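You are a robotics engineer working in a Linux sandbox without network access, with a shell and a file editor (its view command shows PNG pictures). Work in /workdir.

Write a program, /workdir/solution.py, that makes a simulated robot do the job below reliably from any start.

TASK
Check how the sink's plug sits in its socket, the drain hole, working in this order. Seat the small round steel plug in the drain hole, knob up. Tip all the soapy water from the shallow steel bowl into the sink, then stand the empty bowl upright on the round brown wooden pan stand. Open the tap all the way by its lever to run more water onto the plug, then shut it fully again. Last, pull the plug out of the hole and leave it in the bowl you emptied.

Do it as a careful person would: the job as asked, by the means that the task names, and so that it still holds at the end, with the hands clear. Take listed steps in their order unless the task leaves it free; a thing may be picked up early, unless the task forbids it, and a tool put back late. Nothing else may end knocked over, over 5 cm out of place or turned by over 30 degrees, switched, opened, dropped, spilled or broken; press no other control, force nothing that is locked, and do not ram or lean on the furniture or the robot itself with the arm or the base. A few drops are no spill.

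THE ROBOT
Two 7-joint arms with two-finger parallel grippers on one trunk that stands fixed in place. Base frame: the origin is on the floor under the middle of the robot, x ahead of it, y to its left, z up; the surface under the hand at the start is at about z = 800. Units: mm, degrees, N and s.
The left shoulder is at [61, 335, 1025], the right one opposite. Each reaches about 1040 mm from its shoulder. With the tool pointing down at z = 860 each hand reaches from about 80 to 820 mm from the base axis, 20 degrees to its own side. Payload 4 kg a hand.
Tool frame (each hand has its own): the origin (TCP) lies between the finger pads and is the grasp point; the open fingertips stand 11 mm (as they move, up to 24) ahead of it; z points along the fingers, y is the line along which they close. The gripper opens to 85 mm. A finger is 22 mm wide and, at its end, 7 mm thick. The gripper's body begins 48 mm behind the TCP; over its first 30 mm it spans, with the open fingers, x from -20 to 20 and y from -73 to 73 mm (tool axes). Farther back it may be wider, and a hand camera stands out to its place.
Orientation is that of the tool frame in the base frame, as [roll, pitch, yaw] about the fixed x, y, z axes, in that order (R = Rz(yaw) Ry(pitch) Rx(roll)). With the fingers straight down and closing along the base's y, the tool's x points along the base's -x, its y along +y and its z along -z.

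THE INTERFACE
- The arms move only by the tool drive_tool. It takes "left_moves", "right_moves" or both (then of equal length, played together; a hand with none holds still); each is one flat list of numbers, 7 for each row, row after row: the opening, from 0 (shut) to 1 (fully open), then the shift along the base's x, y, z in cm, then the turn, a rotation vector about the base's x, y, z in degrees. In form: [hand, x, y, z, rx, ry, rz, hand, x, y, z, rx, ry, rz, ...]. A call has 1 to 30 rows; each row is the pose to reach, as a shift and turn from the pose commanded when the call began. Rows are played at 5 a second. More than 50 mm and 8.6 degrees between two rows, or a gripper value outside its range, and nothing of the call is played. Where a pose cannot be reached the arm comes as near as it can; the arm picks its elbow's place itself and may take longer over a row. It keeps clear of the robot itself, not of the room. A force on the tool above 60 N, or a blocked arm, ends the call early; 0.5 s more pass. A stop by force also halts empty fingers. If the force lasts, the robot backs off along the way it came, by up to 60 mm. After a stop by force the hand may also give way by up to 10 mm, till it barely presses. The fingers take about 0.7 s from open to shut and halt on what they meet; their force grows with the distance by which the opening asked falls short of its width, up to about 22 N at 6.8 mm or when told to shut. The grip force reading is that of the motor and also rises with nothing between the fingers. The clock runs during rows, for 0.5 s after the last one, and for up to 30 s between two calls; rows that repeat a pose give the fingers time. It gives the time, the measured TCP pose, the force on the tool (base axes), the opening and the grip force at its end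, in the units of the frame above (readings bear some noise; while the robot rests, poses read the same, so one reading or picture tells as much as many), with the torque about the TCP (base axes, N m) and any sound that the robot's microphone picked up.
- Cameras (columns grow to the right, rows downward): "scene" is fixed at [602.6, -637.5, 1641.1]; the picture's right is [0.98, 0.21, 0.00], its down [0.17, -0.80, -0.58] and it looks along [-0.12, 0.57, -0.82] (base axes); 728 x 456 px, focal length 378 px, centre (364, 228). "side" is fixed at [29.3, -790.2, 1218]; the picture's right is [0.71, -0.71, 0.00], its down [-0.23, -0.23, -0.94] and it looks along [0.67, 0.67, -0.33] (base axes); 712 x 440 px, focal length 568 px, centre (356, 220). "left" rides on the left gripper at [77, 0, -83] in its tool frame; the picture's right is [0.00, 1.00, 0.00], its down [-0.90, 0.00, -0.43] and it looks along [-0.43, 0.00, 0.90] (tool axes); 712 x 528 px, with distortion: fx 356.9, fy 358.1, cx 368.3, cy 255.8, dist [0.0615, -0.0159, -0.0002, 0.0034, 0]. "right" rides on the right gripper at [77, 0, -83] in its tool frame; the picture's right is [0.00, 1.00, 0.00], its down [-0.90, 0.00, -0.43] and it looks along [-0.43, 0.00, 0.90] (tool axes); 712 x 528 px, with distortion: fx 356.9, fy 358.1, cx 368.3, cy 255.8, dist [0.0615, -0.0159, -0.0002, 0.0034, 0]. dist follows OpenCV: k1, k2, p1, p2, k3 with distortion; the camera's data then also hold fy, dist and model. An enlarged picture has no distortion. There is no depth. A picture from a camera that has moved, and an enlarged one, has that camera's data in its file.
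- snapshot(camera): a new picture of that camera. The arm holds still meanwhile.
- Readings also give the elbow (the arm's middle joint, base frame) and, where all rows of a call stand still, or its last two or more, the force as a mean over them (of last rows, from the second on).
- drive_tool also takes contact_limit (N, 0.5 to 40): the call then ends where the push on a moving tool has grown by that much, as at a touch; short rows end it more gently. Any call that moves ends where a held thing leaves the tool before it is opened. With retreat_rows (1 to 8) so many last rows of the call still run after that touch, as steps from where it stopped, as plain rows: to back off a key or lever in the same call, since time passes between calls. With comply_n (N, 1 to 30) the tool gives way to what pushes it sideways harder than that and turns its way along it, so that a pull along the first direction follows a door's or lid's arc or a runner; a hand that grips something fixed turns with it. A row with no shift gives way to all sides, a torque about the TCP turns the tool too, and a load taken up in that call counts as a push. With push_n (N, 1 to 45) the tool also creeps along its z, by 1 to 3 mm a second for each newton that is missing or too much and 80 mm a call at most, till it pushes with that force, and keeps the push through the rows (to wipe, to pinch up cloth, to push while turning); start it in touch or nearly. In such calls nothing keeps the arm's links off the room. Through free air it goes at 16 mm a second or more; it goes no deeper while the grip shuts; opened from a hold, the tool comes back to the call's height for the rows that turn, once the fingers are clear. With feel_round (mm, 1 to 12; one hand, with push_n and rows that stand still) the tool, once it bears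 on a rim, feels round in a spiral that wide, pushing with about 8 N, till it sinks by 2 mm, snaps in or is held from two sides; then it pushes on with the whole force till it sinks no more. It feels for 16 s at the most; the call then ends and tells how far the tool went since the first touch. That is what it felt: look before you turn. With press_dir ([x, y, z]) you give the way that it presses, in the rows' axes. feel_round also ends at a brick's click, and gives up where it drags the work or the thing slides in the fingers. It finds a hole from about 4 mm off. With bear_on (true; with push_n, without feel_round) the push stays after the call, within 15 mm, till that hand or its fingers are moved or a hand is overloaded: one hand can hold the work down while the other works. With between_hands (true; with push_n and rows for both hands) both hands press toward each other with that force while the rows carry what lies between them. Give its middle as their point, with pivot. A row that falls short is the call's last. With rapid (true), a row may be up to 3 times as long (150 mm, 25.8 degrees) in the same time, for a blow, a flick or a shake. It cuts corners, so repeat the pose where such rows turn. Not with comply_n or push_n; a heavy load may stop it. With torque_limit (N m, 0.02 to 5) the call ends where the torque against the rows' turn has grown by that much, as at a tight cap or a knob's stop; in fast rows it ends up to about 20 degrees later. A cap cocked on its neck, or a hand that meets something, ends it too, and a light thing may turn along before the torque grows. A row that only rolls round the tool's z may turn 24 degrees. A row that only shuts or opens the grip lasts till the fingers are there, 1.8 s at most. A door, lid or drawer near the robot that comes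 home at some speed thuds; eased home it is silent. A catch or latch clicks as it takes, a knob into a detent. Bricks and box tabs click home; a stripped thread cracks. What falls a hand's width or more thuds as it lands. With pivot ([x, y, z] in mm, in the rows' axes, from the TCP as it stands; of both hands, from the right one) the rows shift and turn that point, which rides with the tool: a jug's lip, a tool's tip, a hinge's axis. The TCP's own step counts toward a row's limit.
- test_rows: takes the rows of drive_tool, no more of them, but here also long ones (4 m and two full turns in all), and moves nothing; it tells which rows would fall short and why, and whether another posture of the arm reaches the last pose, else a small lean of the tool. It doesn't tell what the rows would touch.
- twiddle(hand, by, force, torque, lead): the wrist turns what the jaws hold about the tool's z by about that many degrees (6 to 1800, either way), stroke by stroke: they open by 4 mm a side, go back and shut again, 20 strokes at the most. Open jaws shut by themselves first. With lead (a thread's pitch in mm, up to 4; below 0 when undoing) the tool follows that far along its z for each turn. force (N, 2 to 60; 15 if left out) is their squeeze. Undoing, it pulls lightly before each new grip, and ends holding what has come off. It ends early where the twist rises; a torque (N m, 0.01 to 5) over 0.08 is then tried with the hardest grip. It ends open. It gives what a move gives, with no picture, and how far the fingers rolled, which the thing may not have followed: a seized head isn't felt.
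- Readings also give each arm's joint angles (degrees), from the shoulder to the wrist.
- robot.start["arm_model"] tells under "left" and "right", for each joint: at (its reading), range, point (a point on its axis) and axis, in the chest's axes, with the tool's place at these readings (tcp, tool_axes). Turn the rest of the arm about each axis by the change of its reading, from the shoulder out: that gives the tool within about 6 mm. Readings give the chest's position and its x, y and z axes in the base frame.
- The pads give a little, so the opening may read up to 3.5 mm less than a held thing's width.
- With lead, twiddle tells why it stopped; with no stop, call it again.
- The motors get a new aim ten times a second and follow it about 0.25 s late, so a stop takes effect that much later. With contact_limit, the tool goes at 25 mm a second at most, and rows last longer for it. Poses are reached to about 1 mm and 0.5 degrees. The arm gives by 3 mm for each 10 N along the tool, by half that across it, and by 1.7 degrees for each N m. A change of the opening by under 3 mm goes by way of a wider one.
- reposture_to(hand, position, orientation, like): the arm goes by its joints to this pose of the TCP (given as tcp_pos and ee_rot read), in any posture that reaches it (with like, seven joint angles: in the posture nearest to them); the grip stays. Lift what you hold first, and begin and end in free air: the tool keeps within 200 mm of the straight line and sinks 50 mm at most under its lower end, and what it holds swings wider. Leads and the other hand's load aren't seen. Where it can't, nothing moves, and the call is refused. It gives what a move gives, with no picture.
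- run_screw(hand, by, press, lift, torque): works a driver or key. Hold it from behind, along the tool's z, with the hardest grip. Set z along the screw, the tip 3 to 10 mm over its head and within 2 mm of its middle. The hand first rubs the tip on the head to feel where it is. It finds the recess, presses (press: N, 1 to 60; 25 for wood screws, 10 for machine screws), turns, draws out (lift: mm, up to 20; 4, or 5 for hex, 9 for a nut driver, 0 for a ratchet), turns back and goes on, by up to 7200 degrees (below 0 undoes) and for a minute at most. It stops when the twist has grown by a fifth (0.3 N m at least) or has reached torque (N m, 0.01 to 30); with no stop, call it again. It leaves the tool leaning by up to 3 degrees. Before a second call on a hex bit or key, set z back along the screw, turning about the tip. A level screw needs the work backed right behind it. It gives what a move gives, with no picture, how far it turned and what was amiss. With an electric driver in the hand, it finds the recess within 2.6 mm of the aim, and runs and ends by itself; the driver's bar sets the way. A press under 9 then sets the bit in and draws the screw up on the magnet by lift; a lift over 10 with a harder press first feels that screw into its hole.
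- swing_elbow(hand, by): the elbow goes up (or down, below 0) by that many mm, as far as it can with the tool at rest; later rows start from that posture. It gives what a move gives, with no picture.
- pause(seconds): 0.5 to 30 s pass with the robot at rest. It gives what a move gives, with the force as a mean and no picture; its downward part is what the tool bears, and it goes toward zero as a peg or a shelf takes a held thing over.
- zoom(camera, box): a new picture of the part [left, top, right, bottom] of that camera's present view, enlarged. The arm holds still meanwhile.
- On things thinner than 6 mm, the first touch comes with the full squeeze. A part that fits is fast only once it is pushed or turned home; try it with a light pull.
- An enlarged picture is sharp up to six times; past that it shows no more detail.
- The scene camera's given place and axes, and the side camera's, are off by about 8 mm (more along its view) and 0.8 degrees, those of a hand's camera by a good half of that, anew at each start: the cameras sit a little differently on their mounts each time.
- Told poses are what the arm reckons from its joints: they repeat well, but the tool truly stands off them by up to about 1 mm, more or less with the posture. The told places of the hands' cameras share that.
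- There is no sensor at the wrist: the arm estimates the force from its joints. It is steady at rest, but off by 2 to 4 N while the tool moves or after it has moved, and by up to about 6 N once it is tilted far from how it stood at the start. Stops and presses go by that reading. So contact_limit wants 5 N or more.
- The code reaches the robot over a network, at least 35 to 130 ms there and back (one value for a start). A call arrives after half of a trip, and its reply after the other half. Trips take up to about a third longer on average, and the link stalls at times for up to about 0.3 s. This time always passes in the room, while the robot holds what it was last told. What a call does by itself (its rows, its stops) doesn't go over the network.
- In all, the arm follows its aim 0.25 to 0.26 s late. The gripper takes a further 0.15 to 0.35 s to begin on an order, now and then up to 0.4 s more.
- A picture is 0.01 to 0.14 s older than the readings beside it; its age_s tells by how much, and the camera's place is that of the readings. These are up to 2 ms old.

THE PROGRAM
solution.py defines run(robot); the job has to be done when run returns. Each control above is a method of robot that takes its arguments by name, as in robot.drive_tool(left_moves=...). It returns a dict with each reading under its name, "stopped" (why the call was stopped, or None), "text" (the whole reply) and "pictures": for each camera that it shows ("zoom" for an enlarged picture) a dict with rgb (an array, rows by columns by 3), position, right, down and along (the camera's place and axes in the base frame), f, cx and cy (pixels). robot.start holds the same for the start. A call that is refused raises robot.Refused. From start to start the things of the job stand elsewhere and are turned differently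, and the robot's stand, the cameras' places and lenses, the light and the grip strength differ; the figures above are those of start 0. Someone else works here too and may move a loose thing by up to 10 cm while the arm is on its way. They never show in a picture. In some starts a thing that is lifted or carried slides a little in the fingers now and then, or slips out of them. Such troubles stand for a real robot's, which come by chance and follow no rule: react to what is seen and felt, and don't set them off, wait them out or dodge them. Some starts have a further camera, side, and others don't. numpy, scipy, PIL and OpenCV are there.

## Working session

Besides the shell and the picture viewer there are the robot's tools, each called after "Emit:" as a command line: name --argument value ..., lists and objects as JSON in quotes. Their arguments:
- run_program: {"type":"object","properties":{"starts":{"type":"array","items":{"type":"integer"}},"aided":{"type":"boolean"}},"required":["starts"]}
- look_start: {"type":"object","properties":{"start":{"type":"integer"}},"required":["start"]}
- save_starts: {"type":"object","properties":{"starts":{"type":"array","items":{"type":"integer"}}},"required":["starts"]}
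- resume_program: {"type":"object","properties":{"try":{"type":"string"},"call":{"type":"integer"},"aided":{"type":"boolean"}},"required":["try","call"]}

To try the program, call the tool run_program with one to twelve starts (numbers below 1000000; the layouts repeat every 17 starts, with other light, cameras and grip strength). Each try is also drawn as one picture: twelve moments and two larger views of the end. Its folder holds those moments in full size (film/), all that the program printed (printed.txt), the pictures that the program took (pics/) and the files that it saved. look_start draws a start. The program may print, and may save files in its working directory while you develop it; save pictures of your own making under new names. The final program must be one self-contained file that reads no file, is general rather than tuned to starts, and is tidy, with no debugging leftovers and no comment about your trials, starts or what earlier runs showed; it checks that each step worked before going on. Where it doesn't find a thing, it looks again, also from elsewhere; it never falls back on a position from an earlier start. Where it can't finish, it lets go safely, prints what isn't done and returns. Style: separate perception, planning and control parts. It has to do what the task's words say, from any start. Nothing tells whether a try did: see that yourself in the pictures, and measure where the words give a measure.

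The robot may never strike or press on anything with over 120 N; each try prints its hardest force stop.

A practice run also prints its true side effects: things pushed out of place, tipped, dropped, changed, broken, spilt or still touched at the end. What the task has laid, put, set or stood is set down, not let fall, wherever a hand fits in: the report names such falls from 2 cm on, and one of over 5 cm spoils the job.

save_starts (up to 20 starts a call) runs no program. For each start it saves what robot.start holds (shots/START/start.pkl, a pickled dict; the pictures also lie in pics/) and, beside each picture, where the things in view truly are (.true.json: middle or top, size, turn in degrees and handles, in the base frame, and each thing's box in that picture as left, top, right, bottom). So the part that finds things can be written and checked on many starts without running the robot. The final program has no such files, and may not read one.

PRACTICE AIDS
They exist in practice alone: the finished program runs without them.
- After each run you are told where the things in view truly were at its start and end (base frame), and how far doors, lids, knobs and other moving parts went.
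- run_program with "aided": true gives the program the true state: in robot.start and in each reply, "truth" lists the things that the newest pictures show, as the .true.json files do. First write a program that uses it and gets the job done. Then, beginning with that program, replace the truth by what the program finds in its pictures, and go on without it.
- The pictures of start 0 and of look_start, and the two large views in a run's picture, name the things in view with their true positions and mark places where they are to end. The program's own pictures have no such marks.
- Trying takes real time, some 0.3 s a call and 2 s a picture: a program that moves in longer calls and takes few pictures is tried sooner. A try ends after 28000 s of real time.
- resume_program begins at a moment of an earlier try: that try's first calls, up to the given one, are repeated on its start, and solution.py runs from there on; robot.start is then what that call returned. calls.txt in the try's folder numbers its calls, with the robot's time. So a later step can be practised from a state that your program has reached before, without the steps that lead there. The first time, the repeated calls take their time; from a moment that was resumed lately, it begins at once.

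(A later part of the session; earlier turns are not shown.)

Emit:
run_program --starts '[1,2,3,5,6,7,8,9]' --aided true

```text
start 1: the program ran to its end; ended at 77 s after 41 calls; force stops 0; side effects: none; picture: runs/008_start1/film.png
truly, at the start (base frame, mm): plug middle [295.0, 402.0, 813.0], turned -4.0 degrees; kitchen sink plug hole top [573.0, 0.0, 630.0], turned -90.0 degrees; steel bowl of soapy water middle [331.0, -368.0, 829.0], turned 125.0 degrees; sink bowl middle [544.0, 0.0, 642.0], turned -90.0 degrees; wooden pan stand middle [684.0, -406.0, 807.0], turned 11.0 degrees; tap lever middle [778.0, -60.0, 872.0], turned to 0.0 degrees (shut 0.0, open 40.0); tap spout middle [700.0, 0.0, 1072.0], turned to 0.0 degrees (shut 0.0, open 60.0)
truly, at the end (base frame, mm): plug middle [573.0, -1.0, 643.0], turned -180.0 degrees; kitchen sink plug hole top [573.0, 0.0, 630.0], turned -90.0 degrees; steel bowl of soapy water middle [331.0, -368.0, 829.0], turned 125.0 degrees; sink bowl middle [544.0, 0.0, 642.0], turned -90.0 degrees; wooden pan stand middle [684.0, -406.0, 807.0], turned 11.0 degrees; tap lever middle [778.0, -60.0, 872.0], turned to 0.0 degrees (shut 0.0, open 40.0); tap spout middle [700.0, 0.0, 1072.0], turned to 0.0 degrees (shut 0.0, open 60.0); washing-up liquid middle [730.0, 442.0, 912.0], turned -90.0 degrees
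truly, parts that move: tap lever turns from 0 (shut) to 40 (open) degrees: 0 at the start, 0 to 0 on the way, 0 at the end; tap spout turns from 0 (shut) to 60 (open) degrees: 0 at the start, 0 to 0 on the way, 0 at the end

start 2: the program ran to its end; ended at 186 s after 123 calls; force stops 0; side effects: none; picture: runs/008_start2/film.png
truly, at the start (base frame, mm): plug middle [445.0, 420.0, 813.0], turned -86.0 degrees; kitchen sink plug hole top [623.0, 0.0, 630.0], turned -90.0 degrees; steel bowl of soapy water middle [528.0, -359.0, 829.0], turned -102.0 degrees; sink bowl middle [594.0, 0.0, 642.0], turned -90.0 degrees; wooden pan stand middle [825.0, -363.0, 807.0], turned -169.0 degrees; tap lever middle [828.0, -60.0, 872.0], turned to 0.0 degrees (shut 0.0, open 40.0); tap spout middle [750.0, 0.0, 1072.0], turned to 0.0 degrees (shut 0.0, open 60.0)
truly, at the end (base frame, mm): plug middle [815.0, -366.0, 830.0], turned 141.0 degrees; kitchen sink plug hole top [623.0, 0.0, 630.0], turned -90.0 degrees; steel bowl of soapy water middle [815.0, -366.0, 842.0], turned -154.0 degrees; sink bowl middle [594.0, 0.0, 642.0], turned -90.0 degrees; wooden pan stand middle [825.0, -363.0, 807.0], turned -169.0 degrees; tap lever middle [828.0, -60.0, 872.0], turned to -0.0 degrees (shut 0.0, open 40.0); tap spout middle [750.0, 0.0, 1072.0], turned to 0.0 degrees (shut 0.0, open 60.0); washing-up liquid middle [780.0, 435.0, 912.0], turned -90.0 degrees
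truly, parts that move: tap lever turns from 0 (shut) to 40 (open) degrees: 0 at the start, 0 to 40 on the way, -0 at the end; tap spout turns from 0 (shut) to 60 (open) degrees: 0 at the start, 0 to 0 on the way, 0 at the end; kitchen scale tare button slides from 0 (shut) to 2 (open) mm: -0 at the start, -0 to -0 on the way, -0 at the end; dial turns from 0 (shut) to 355 (open) degrees: 0 at the start, 0 to 0 on the way, 0 at the end

start 3: the program ran to its end; ended at 180 s after 123 calls; force stops 0; side effects: none; picture: runs/008_start3/film.png
truly, at the start (base frame, mm): plug middle [461.0, 455.0, 813.0], turned 117.0 degrees; kitchen sink plug hole top [723.0, 0.0, 630.0], turned -90.0 degrees; steel bowl of soapy water middle [486.0, -415.0, 829.0], turned 95.0 degrees; sink bowl middle [694.0, 0.0, 642.0], turned -90.0 degrees; wooden pan stand middle [704.0, -412.0, 807.0], turned -126.0 degrees; tap lever middle [928.0, -60.0, 872.0], turned to 0.0 degrees (shut 0.0, open 40.0); tap spout middle [850.0, 0.0, 1072.0], turned to 0.0 degrees (shut 0.0, open 60.0)
truly, at the end (base frame, mm): plug middle [707.0, -408.0, 830.0], turned 10.0 degrees; kitchen sink plug hole top [723.0, 0.0, 630.0], turned -90.0 degrees; steel bowl of soapy water middle [706.0, -408.0, 842.0], turned 43.0 degrees; sink bowl middle [694.0, 0.0, 642.0], turned -90.0 degrees; wooden pan stand middle [704.0, -412.0, 806.0], turned -126.0 degrees; tap lever middle [928.0, -60.0, 872.0], turned to 0.1 degrees (shut 0.0, open 40.0); washing-up liquid middle [825.0, 390.0, 912.0], turned -90.0 degrees; tap spout middle [850.0, 0.0, 1072.0], turned to 0.0 degrees (shut 0.0, open 60.0)
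truly, parts that move: tap lever turns from 0 (shut) to 40 (open) degrees: 0 at the start, 0 to 40 on the way, 0.1 at the end; tap spout turns from 0 (shut) to 60 (open) degrees: 0 at the start, 0 to 0 on the way, 0 at the end; kitchen scale tare button slides from 0 (shut) to 2 (open) mm: -0 at the start, -0 to -0 on the way, -0 at the end; dial turns from 0 (shut) to 355 (open) degrees: 0 at the start, 0 to 0 on the way, 0 at the end

start 5: the program ran to its end; ended at 67 s after 40 calls; force stops 0; side effects: none; picture: runs/008_start5/film.png
truly, at the start (base frame, mm): plug middle [610.0, 327.0, 813.0], turned 8.0 degrees; kitchen sink plug hole top [573.0, 0.0, 630.0], turned -90.0 degrees; steel bowl of soapy water middle [352.0, -386.0, 829.0], turned -168.0 degrees; sink bowl middle [544.0, 0.0, 642.0], turned -90.0 degrees; wooden pan stand middle [742.0, -361.0, 807.0], turned -115.0 degrees; tap lever middle [778.0, -60.0, 872.0], turned to 0.0 degrees (shut 0.0, open 40.0); tap spout middle [700.0, 0.0, 1072.0], turned to 0.0 degrees (shut 0.0, open 60.0)
truly, at the end (base frame, mm): plug middle [574.0, 0.0, 643.0], turned -31.0 degrees; kitchen sink plug hole top [573.0, 0.0, 630.0], turned -90.0 degrees; steel bowl of soapy water middle [352.0, -386.0, 829.0], turned -168.0 degrees; sink bowl middle [544.0, 0.0, 642.0], turned -90.0 degrees; wooden pan stand middle [742.0, -361.0, 807.0], turned -115.0 degrees; tap lever middle [778.0, -60.0, 872.0], turned to 0.0 degrees (shut 0.0, open 40.0); tap spout middle [700.0, 0.0, 1072.0], turned to 0.0 degrees (shut 0.0, open 60.0); washing-up liquid middle [770.0, 390.0, 912.0], turned -90.0 degrees
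truly, parts that move: tap lever turns from 0 (shut) to 40 (open) degrees: 0 at the start, 0 to 0 on the way, 0 at the end; tap spout turns from 0 (shut) to 60 (open) degrees: 0 at the start, 0 to 0 on the way, 0 at the end

start 6: the program ran to its end; ended at 178 s after 123 calls; force stops 0; side effects: sink sink tap spout was changed; picture: runs/008_start6/film.png
truly, at the start (base frame, mm): plug middle [458.0, 310.0, 813.0], turned -171.0 degrees; kitchen sink plug hole top [673.0, 0.0, 630.0], turned -90.0 degrees; steel bowl of soapy water middle [450.0, -392.0, 829.0], turned 113.0 degrees; sink bowl middle [644.0, 0.0, 642.0], turned -90.0 degrees; wooden pan stand middle [808.0, -373.0, 807.0], turned -71.0 degrees; tap lever middle [878.0, -60.0, 872.0], turned to 0.0 degrees (shut 0.0, open 40.0); tap spout middle [800.0, 0.0, 1072.0], turned to 0.0 degrees (shut 0.0, open 60.0)
truly, at the end (base frame, mm): plug middle [815.0, -371.0, 830.0], turned 86.0 degrees; kitchen sink plug hole top [673.0, 0.0, 630.0], turned -90.0 degrees; steel bowl of soapy water middle [816.0, -371.0, 842.0], turned 66.0 degrees; sink bowl middle [644.0, 0.0, 642.0], turned -90.0 degrees; wooden pan stand middle [808.0, -373.0, 807.0], turned -70.0 degrees; tap lever middle [878.0, -60.0, 872.0], turned to -0.0 degrees (shut 0.0, open 40.0); washing-up liquid middle [758.0, 390.0, 912.0], turned -90.0 degrees; tap spout middle [803.0, 20.0, 1072.0], turned to -14.6 degrees (shut 0.0, open 60.0)
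truly, parts that move: tap lever turns from 0 (shut) to 40 (open) degrees: 0 at the start, 0 to 40 on the way, -0 at the end; tap spout turns from 0 (shut) to 60 (open) degrees: 0 at the start, -14.6 to 0 on the way, -14.6 at the end; kitchen scale tare button slides from 0 (shut) to 2 (open) mm: -0 at the start, -0 to -0 on the way, -0 at the end; dial turns from 0 (shut) to 355 (open) degrees: 0 at the start, 0 to 0 on the way, 0 at the end

start 7: the program ran to its end; ended at 214 s after 149 calls; force stops 0; side effects: none; picture: runs/008_start7/film.png
truly, at the start (base frame, mm): plug middle [533.0, 316.0, 813.0], turned 88.0 degrees; kitchen sink plug hole top [623.0, 0.0, 630.0], turned -90.0 degrees; steel bowl of soapy water middle [480.0, -354.0, 829.0], turned -91.0 degrees; sink bowl middle [594.0, 0.0, 642.0], turned -90.0 degrees; wooden pan stand middle [809.0, -424.0, 807.0], turned -69.0 degrees; tap lever middle [828.0, -60.0, 872.0], turned to 0.0 degrees (shut 0.0, open 40.0); tap spout middle [750.0, 0.0, 1072.0], turned to 0.0 degrees (shut 0.0, open 60.0)
truly, at the end (base frame, mm): plug middle [812.0, -422.0, 830.0], turned 23.0 degrees; kitchen sink plug hole top [623.0, 0.0, 630.0], turned -90.0 degrees; steel bowl of soapy water middle [812.0, -421.0, 842.0], turned -158.0 degrees; sink bowl middle [594.0, 0.0, 642.0], turned -90.0 degrees; wooden pan stand middle [809.0, -424.0, 807.0], turned -69.0 degrees; tap lever middle [828.0, -60.0, 872.0], turned to 0.1 degrees (shut 0.0, open 40.0); washing-up liquid middle [748.0, 390.0, 912.0], turned -90.0 degrees; tap spout middle [750.0, 0.0, 1072.0], turned to 0.0 degrees (shut 0.0, open 60.0)
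truly, parts that move: tap lever turns from 0 (shut) to 40 (open) degrees: 0 at the start, 0 to 40 on the way, 0.1 at the end; tap spout turns from 0 (shut) to 60 (open) degrees: 0 at the start, 0 to 0 on the way, 0 at the end; kitchen scale tare button slides from 0 (shut) to 2 (open) mm: -0 at the start, -0 to -0 on the way, -0 at the end; dial turns from 0 (shut) to 355 (open) degrees: 0 at the start, 0 to 0 on the way, 0 at the end

start 8: the program ran to its end; ended at 187 s after 123 calls; force stops 0; side effects: pressed on wallx- with the arm or base; picture: runs/008_start8/film.png
truly, at the start (base frame, mm): plug middle [364.0, 405.0, 813.0], turned 159.0 degrees; kitchen sink plug hole top [673.0, 0.0, 630.0], turned -90.0 degrees; steel bowl of soapy water middle [440.0, -408.0, 829.0], turned -113.0 degrees; sink bowl middle [644.0, 0.0, 642.0], turned -90.0 degrees; wooden pan stand middle [669.0, -348.0, 807.0], turned -41.0 degrees; tap lever middle [878.0, -60.0, 872.0], turned to 0.0 degrees (shut 0.0, open 40.0); tap spout middle [800.0, 0.0, 1072.0], turned to 0.0 degrees (shut 0.0, open 60.0)
truly, at the end (base frame, mm): plug middle [672.0, -344.0, 830.0], turned 10.0 degrees; kitchen sink plug hole top [673.0, 0.0, 630.0], turned -90.0 degrees; steel bowl of soapy water middle [672.0, -344.0, 842.0], turned -165.0 degrees; sink bowl middle [644.0, 0.0, 642.0], turned -90.0 degrees; wooden pan stand middle [669.0, -348.0, 806.0], turned -41.0 degrees; tap lever middle [878.0, -60.0, 872.0], turned to 0.1 degrees (shut 0.0, open 40.0); washing-up liquid middle [752.0, 390.0, 912.0], turned -90.0 degrees; tap spout middle [800.0, 0.0, 1072.0], turned to -0.0 degrees (shut 0.0, open 60.0)
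truly, parts that move: tap lever turns from 0 (shut) to 40 (open) degrees: 0 at the start, 0 to 40 on the way, 0.1 at the end; tap spout turns from 0 (shut) to 60 (open) degrees: 0 at the start, 0 to 0 on the way, -0 at the end; kitchen scale tare button slides from 0 (shut) to 2 (open) mm: -0 at the start, -0 to -0 on the way, -0 at the end; dial turns from 0 (shut) to 355 (open) degrees: 0 at the start, 0 to 0 on the way, 0 at the end

start 9: the program ran to its end; ended at 73 s after 40 calls; force stops 0; side effects: none; picture: runs/008_start9/film.png
truly, at the start (base frame, mm): plug middle [457.0, 386.0, 813.0], turned -2.0 degrees; kitchen sink plug hole top [623.0, 0.0, 630.0], turned -90.0 degrees; steel bowl of soapy water middle [391.0, -397.0, 829.0], turned -100.0 degrees; sink bowl middle [594.0, 0.0, 642.0], turned -90.0 degrees; wooden pan stand middle [679.0, -416.0, 807.0], turned -25.0 degrees; tap lever middle [828.0, -60.0, 872.0], turned to 0.0 degrees (shut 0.0, open 40.0); tap spout middle [750.0, 0.0, 1072.0], turned to 0.0 degrees (shut 0.0, open 60.0); kitchen scale middle [470.0, -630.0, 809.0], turned -90.0 degrees; washing-up liquid middle [711.0, 390.0, 912.0], turned -90.0 degrees; kitchen scale tare button middle [384.0, -685.0, 819.0], slid to -0.0 (shut 0.0, open 2.0)
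truly, at the end (base frame, mm): plug middle [624.0, -1.0, 643.0], turned -98.0 degrees; kitchen sink plug hole top [623.0, 0.0, 630.0], turned -90.0 degrees; steel bowl of soapy water middle [391.0, -397.0, 829.0], turned -100.0 degrees; sink bowl middle [594.0, 0.0, 642.0], turned -90.0 degrees; wooden pan stand middle [679.0, -416.0, 807.0], turned -25.0 degrees; tap lever middle [828.0, -60.0, 872.0], turned to 0.0 degrees (shut 0.0, open 40.0); washing-up liquid middle [711.0, 390.0, 912.0], turned -90.0 degrees; tap spout middle [750.0, 0.0, 1072.0], turned to 0.0 degrees (shut 0.0, open 60.0)
truly, parts that move: tap lever turns from 0 (shut) to 40 (open) degrees: 0 at the start, 0 to 0 on the way, 0 at the end; tap spout turns from 0 (shut) to 60 (open) degrees: 0 at the start, 0 to 0 on the way, 0 at the end; kitchen scale tare button slides from 0 (shut) to 2 (open) mm: -0 at the start, -0 to -0 on the way, -0 at the end
```

```bash
cd /workdir; cat src/0_head.py src/2_plan.py
```

```text
"""Sink plug check: seat the plug, tip the bowl out, run the tap, put the plug in the bowl.

Parts: geometry helpers, perception (pictures -> places), planning (places -> poses that
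the arms can follow), control (poses -> robot calls) and the job itself.
Lengths are in mm and angles in degrees, in the robot's base frame unless said otherwise.
"""
from dataclasses import dataclass

import cv2
import numpy as np
from scipy.optimize import least_squares
from scipy.spatial.transform import Rotation

# ======================================================================================
# Sizes of the things
# ======================================================================================

COUNTER_Z = 800.0                       # nominal height; the sink survey refines it

# The sink with its tap, in the sink's frame: origin on the drain, x towards the wall.
SINK_DEPTH = 170.0
SINK_RIM = (255.0, 268.0)               # half sizes of the outer edge
BASIN_MIDDLE_X, BASIN_HALF = -34.0, (185.0, 229.0)
DRAIN_RING_R, DRAIN_FLANGE_R = 28.5, 43.0
LEVER_PIVOT = np.array([205.0, -46.0, 222.0])
LEVER_HANDLE = np.array([205.0, -65.0, 306.0])
LEVER_SPLAY = 3.5                       # the rod leans away from the spout by this angle
LEVER_TRAVEL = 40.0
SPOUT_OUTLET = np.array([15.0, 0.0, 390.0])
SPOUT_ARC_R, SPOUT_ARC_Z = 95.0, 422.0
COUNTER_FRONT_X, BACK_WALL_X, SIDE_WALL_Y = -335.0, 268.0, 487.0
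SHELF_CORNER = np.array([80.0, -490.0, 690.0])

PLUG_R, PLUG_EDGE_Z = 34.0, 5.0
KNOB_R, KNOB_Z, KNOB_TOP_Z = 10.0, 22.5, 25.0
BOWL_R, BOWL_FOOT_R, BOWL_H, BOWL_FLOOR = 82.0, 72.0, 59.0, 4.0
BOWL_FLARE = 8.0
STAND_R, STAND_H = 72.0, 13.0
BOTTLE_R, BOTTLE_H = 42.0, 225.0

UP = np.array([0.0, 0.0, 1.0])


class Trouble(Exception):
    """A step cannot be done or did not work."""


# ======================================================================================
# Geometry helpers
# ======================================================================================

def turn(x=0.0, y=0.0, z=0.0):
    """Rotation matrix of a rotation vector."""
    return cv2.Rodrigues(np.radians([float(x), float(y), float(z)]))[0]


def turn_between(a, b):
    """Rotation vector that takes orientation a to orientation b."""
    return Rotation.from_matrix(b @ a.T).as_rotvec(degrees=True)


def length(v):
    return float(np.linalg.norm(v))


def flat_distance(a, b):
    return length((np.asarray(a) - b)[:2])


@dataclass(frozen=True)
class Pose:
    p: np.ndarray
    R: np.ndarray

    def __matmul__(self, other):
        return Pose(self.to_world(other.p), self.R @ other.R)

    def to_world(self, points):
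        return np.asarray(points, float) @ self.R.T + self.p

    def to_local(self, points):
        return (np.asarray(points, float) - self.p) @ self.R

    def inverse(self):
        return Pose(-self.p @ self.R, self.R.T)

    def shifted(self, shift):
        return Pose(self.p + shift, self.R)

    def raised(self, height):
        return self.shifted(UP * height)

    def turned(self, rotation, pivot):
        return Pose(pivot + rotation @ (self.p - pivot), rotation @ self.R)

    def towards(self, other, share):
        return Pose(self.p + (other.p - self.p) * share,
                    turn(*(turn_between(self.R, other.R) * share)) @ self.R)


# ======================================================================================
# Planning
# ======================================================================================

KNOB_IN_TOOL = np.array([-4.0, 0.0, 16.0])      # where the knob lies between the pads
PLUG_LEAN = 36.0
BOWL_LEAN = 30.0                        # puts the pads' diagonal upright on the bowl's wall
LEVER_LEAN = 52.0
POUR_TILT = 102.0
SAFE_MARGIN = 4.0                       # a way with less room than this is not taken
AMPLE_MARGIN = 30.0                     # more room than this is no better

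# The hand as spheres in the tool frame: x, y, z, radius.
HAND_SPHERES = np.array(
    [[0, 0, z, 39] for z in (-105, -140, -175, -210, -245)]
    + [[0, 0, -309, 58], [0, 0, -70, 24], [84, 0, -96, 19], [55, 0, -113, 12], [-38, 0, -100, 27]]
    + [[x, s * y, z, r] for s in (-1, 1)
       for x, y, z, r in ((60, 27, -149, 23), (0, 50, -64, 20), (0, 40, -28, 16), (0, 26, 2, 13))],
    float)


def hand_axes(heading, lean):
    """Fingers leaning from straight down towards a heading, the camera on the upper side."""
    return turn(z=heading) @ turn(y=-lean) @ np.diag([1.0, -1.0, -1.0])


def bearing(v):
    return float(np.degrees(np.arctan2(v[1], v[0])))


def knob_grip(plug_foot, heading):
    axes = hand_axes(heading, PLUG_LEAN)
    return Pose(plug_foot + UP * KNOB_Z - axes @ KNOB_IN_TOOL, axes)


def rim_grip(side):
    """The tool in the frame of a bowl: origin in the rim's middle, x the way it will pour."""
    return Pose(np.array([-2.0, -side * (BOWL_R - 3.0), -14.0]),
                turn(x=side * BOWL_FLARE) @ hand_axes(0.0, BOWL_LEAN))


def bowl_frame(rim_middle, heading, tilt=0.0):
    return Pose(np.asarray(rim_middle, float), turn(z=heading) @ turn(y=tilt))


def pour_frames(sink, side, heading):
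    """Frames of the bowl from level to tipped out, its lip staying over the basin."""
    frames = []
    for tilt in np.linspace(0.0, POUR_TILT, 7):
        share = tilt / POUR_TILT
        middle = [BASIN_MIDDLE_X - 10.0, side * (75.0 - 25.0 * share), SINK_DEPTH + 80.0 - 20.0 * share]
        frames.append(bowl_frame(sink.to_world(middle), heading, tilt))
    return frames


def lever_grip(sink, heading, angle):
    """The tool holding the lever's rod when the lever is opened by this angle."""
    axes = turn(x=LEVER_SPLAY) @ hand_axes(heading, LEVER_LEAN)
    shut = Pose(LEVER_HANDLE - 6.0 * axes[:, 2], axes)
    return sink @ shut.turned(turn(y=-angle), LEVER_PIVOT)


def camera_over(place, height, heading, lean=25.0):
    """The tool pose whose camera looks at a place from this height."""
    axes = hand_axes(heading, lean)
    sight = axes @ np.array([-0.43, 0.0, 0.90])
    camera = np.asarray(place, float) + sight * height / sight[2]
    return Pose(camera - axes @ np.array([77.0, 0.0, -83.0]), axes)


def subdivide(start, waypoints, step, angle):
    """Poses along straight lines through the waypoints, at most step and angle apart."""
    poses = []
    for goal in waypoints:
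        count = int(np.ceil(max(length(goal.p - start.p) / step,
                                length(turn_between(start.R, goal.R)) / angle, 1e-6)))
        poses += [start.towards(goal, k / count) for k in range(1, count + 1)]
        start = goal
    return poses


class Kinematics:
    """An arm's joints, from the model that the robot gives."""

    EASY_POSTURE = np.array([0.0, 20.0, 0.0, 80.0, 0.0, 60.0, 0.0])
    REACH_UNIT = 300.0

    def __init__(self, start, hand):
        model = start["arm_model"][hand]
        chest = Pose(np.array(start["chest position"], float), np.array(start["chest axes"], float).T)
        self.home = np.array(model["at"], float)
        self.low, self.high = np.array(model["range"], float).T
        self.points = chest.to_world(model["point"])
        axes = np.array(model["axis"], float) @ chest.R.T
        self.axes = axes / np.linalg.norm(axes, axis=1, keepdims=True)
        self.tool = chest @ Pose(np.array(model["tcp"], float), np.array(model["tool_axes"], float).T)
        self.shoulder = self.points[1]

    def forward(self, joints):
        """The tool's pose, with a point on each joint's axis and the axes."""
        R, p, points, axes = np.eye(3), np.zeros(3), [], []
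        for point, axis, angle in zip(self.points, self.axes, joints - self.home):
            points.append(R @ point + p)
            axes.append(R @ axis)
            step = turn(*(axis * angle))
            p, R = p + R @ (point - step @ point), R @ step
        return Pose(p, R) @ self.tool, np.array(points), np.array(axes)

    def step_to(self, joints, goal, rounds, easy=False):
        """Joints for a pose by least motion, as the robot picks them; None if out of reach."""
        for k in range(rounds):
            tool, points, axes = self.forward(joints)
            error = np.r_[(goal.p - tool.p) / self.REACH_UNIT, np.radians(turn_between(tool.R, goal.R))]
            settling = easy and k < rounds - 10
            if length(error) < 2e-3 and not settling:
                return joints
            jacobian = np.vstack([np.cross(axes, tool.p - points).T / self.REACH_UNIT, axes.T])
            inverse = jacobian.T @ np.linalg.inv(jacobian @ jacobian.T + 1e-4 * np.eye(6))
            change = np.degrees(inverse @ error)
            if settling:
                change += 0.3 * (np.eye(7) - inverse @ jacobian) @ (self.EASY_POSTURE - joints)
            joints = np.clip(joints + change * min(1.0, 15.0 / (np.abs(change).max() + 1e-9)),
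                             self.low, self.high)
        return None

    def easy_posture(self, goal):
        return self.step_to(self.EASY_POSTURE, goal, 50, easy=True)

    def joint_room(self, joints):
        """Degrees to the nearest joint limit, or to the stretched elbow."""
        return min(np.min(joints - self.low), np.min(self.high - joints), joints[3] - 15.0)

    def spheres(self, joints):
        tool, points, _ = self.forward(joints)
        links = np.vstack([np.linspace(points[1], points[3], 8)[1:], np.linspace(points[3], points[5], 7)[1:]])
        return np.vstack([np.c_[links, np.full(len(links), 52.0)],
                          np.c_[tool.to_world(HAND_SPHERES[:, :3]), HAND_SPHERES[:, 3]]])


class Room:
    """What an arm must keep clear of: counter, basin, walls, shelf, tap and loose things."""

    def __init__(self, sink):
        self.sink = sink
        self.loose = {}
        arc = np.linspace(0.0, np.pi, 21)
        column_x = LEVER_PIVOT[0]
        self.tap = np.vstack([
            [[column_x, 0.0, z, 24.0] for z in np.arange(SINK_DEPTH, 265.0, 15.0)],
            [[column_x, 0.0, z, 13.0] for z in np.arange(270.0, SPOUT_ARC_Z, 15.0)],
            [[column_x + SPOUT_ARC_R * (np.cos(a) - 1), 0.0, SPOUT_ARC_Z + SPOUT_ARC_R * np.sin(a), 13.0]
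             for a in arc],
            [[SPOUT_OUTLET[0], 0.0, z, 14.0] for z in np.arange(SPOUT_OUTLET[2], SPOUT_ARC_Z, 12.0)]])

    def put(self, name, foot, radius, height):
        """Note an upright thing that stands in the way."""
        self.loose[name] = (np.asarray(foot, float), radius, height)

    def remove(self, name):
        self.loose.pop(name, None)

    def clearance(self, spheres, other_arm, ignore=()):
        centres, radii = spheres[:, :3], spheres[:, 3]
        local = self.sink.to_local(centres)
        x, y, z = local.T
        corner = 50.0
        outside = np.abs(np.c_[x - BASIN_MIDDLE_X, y]) - (np.array(BASIN_HALF) - 10.0 - corner)
        to_basin_wall = corner - np.linalg.norm(np.maximum(outside, 0.0), axis=1)
        beside = np.maximum(np.maximum(to_basin_wall, COUNTER_FRONT_X - x), 0.0)
        above = z - SINK_DEPTH
        gaps = [np.where(beside > 0, np.hypot(beside, np.maximum(above, 0.0)), above), z,
                BACK_WALL_X - x, SIDE_WALL_Y - y,
                np.linalg.norm(np.maximum((local - SHELF_CORNER) * [-1, 1, -1], 0.0), axis=1),
                self._to_spheres(local, self.tap), self._to_spheres(centres, other_arm) - 20.0]
        for name, (foot, radius, height) in self.loose.items():
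            if name not in ignore:
                out = np.linalg.norm((centres - foot)[:, :2], axis=1) - radius
                gaps.append(np.hypot(np.maximum(out, 0.0), np.maximum(centres[:, 2] - foot[2] - height, 0.0)))
        return float(np.min(np.array(gaps) - radii))

    @staticmethod
    def _to_spheres(points, spheres):
        return np.min(np.linalg.norm(points[:, None] - spheres[:, :3], axis=2) - spheres[:, 3], axis=1)


class Planner:
    """Rehearses an arm's ways on its model, and picks the one with the most room."""

    def __init__(self, arms, room):
        self.arms, self.room = arms, room

    def margins(self, arm, postures, ignore=()):
        """For each posture the lesser of its clearance and its (weighted) room in the joints."""
        other = next(a for a in self.arms.values() if a is not arm)
        obstacle = other.model.spheres(other.joints)
        return np.array([min(self.room.clearance(arm.model.spheres(q), obstacle, ignore),
                             2.0 * arm.model.joint_room(q), AMPLE_MARGIN) for q in postures])

    def rate(self, arm, waypoints, ignore=()):
        """How much room a way has, from the arm's present posture; -inf if it is unsafe."""
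        postures = [arm.joints]
        for pose in subdivide(arm.pose, waypoints, 30.0, 7.0):
            postures.append(arm.model.step_to(postures[-1], pose, 6))
            if postures[-1] is None:
                return -np.inf
        return self._score(self.margins(arm, postures, ignore))

    @staticmethod
    def _score(margins):
        if margins.min() < min(SAFE_MARGIN, margins[0] - 1.0):
            return -np.inf
        return float(margins[1:].min() + margins.mean())

    def choose(self, arm, options, way_of, ignore=()):
        """The option with the roomiest way; earlier options are preferred. None if none is safe."""
        best, best_score = None, -np.inf
        for rank, option in enumerate(options):
            if best_score >= 2.0 * AMPLE_MARGIN - 0.5 * rank:
                break
            score = self.rate(arm, way_of(option), ignore) - 0.5 * rank
            if score > best_score:
                best, best_score = option, score
        return best

    def joint_way_is_clear(self, arm, joints):
        return np.isfinite(self._score(self.margins(arm, np.linspace(arm.joints, joints, 25))))


def headings_near(heading, spread=135.0, step=15.0):
    offsets = sorted(np.arange(-spread, spread + 1.0, step), key=abs)
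    return [heading + offset for offset in offsets]
```

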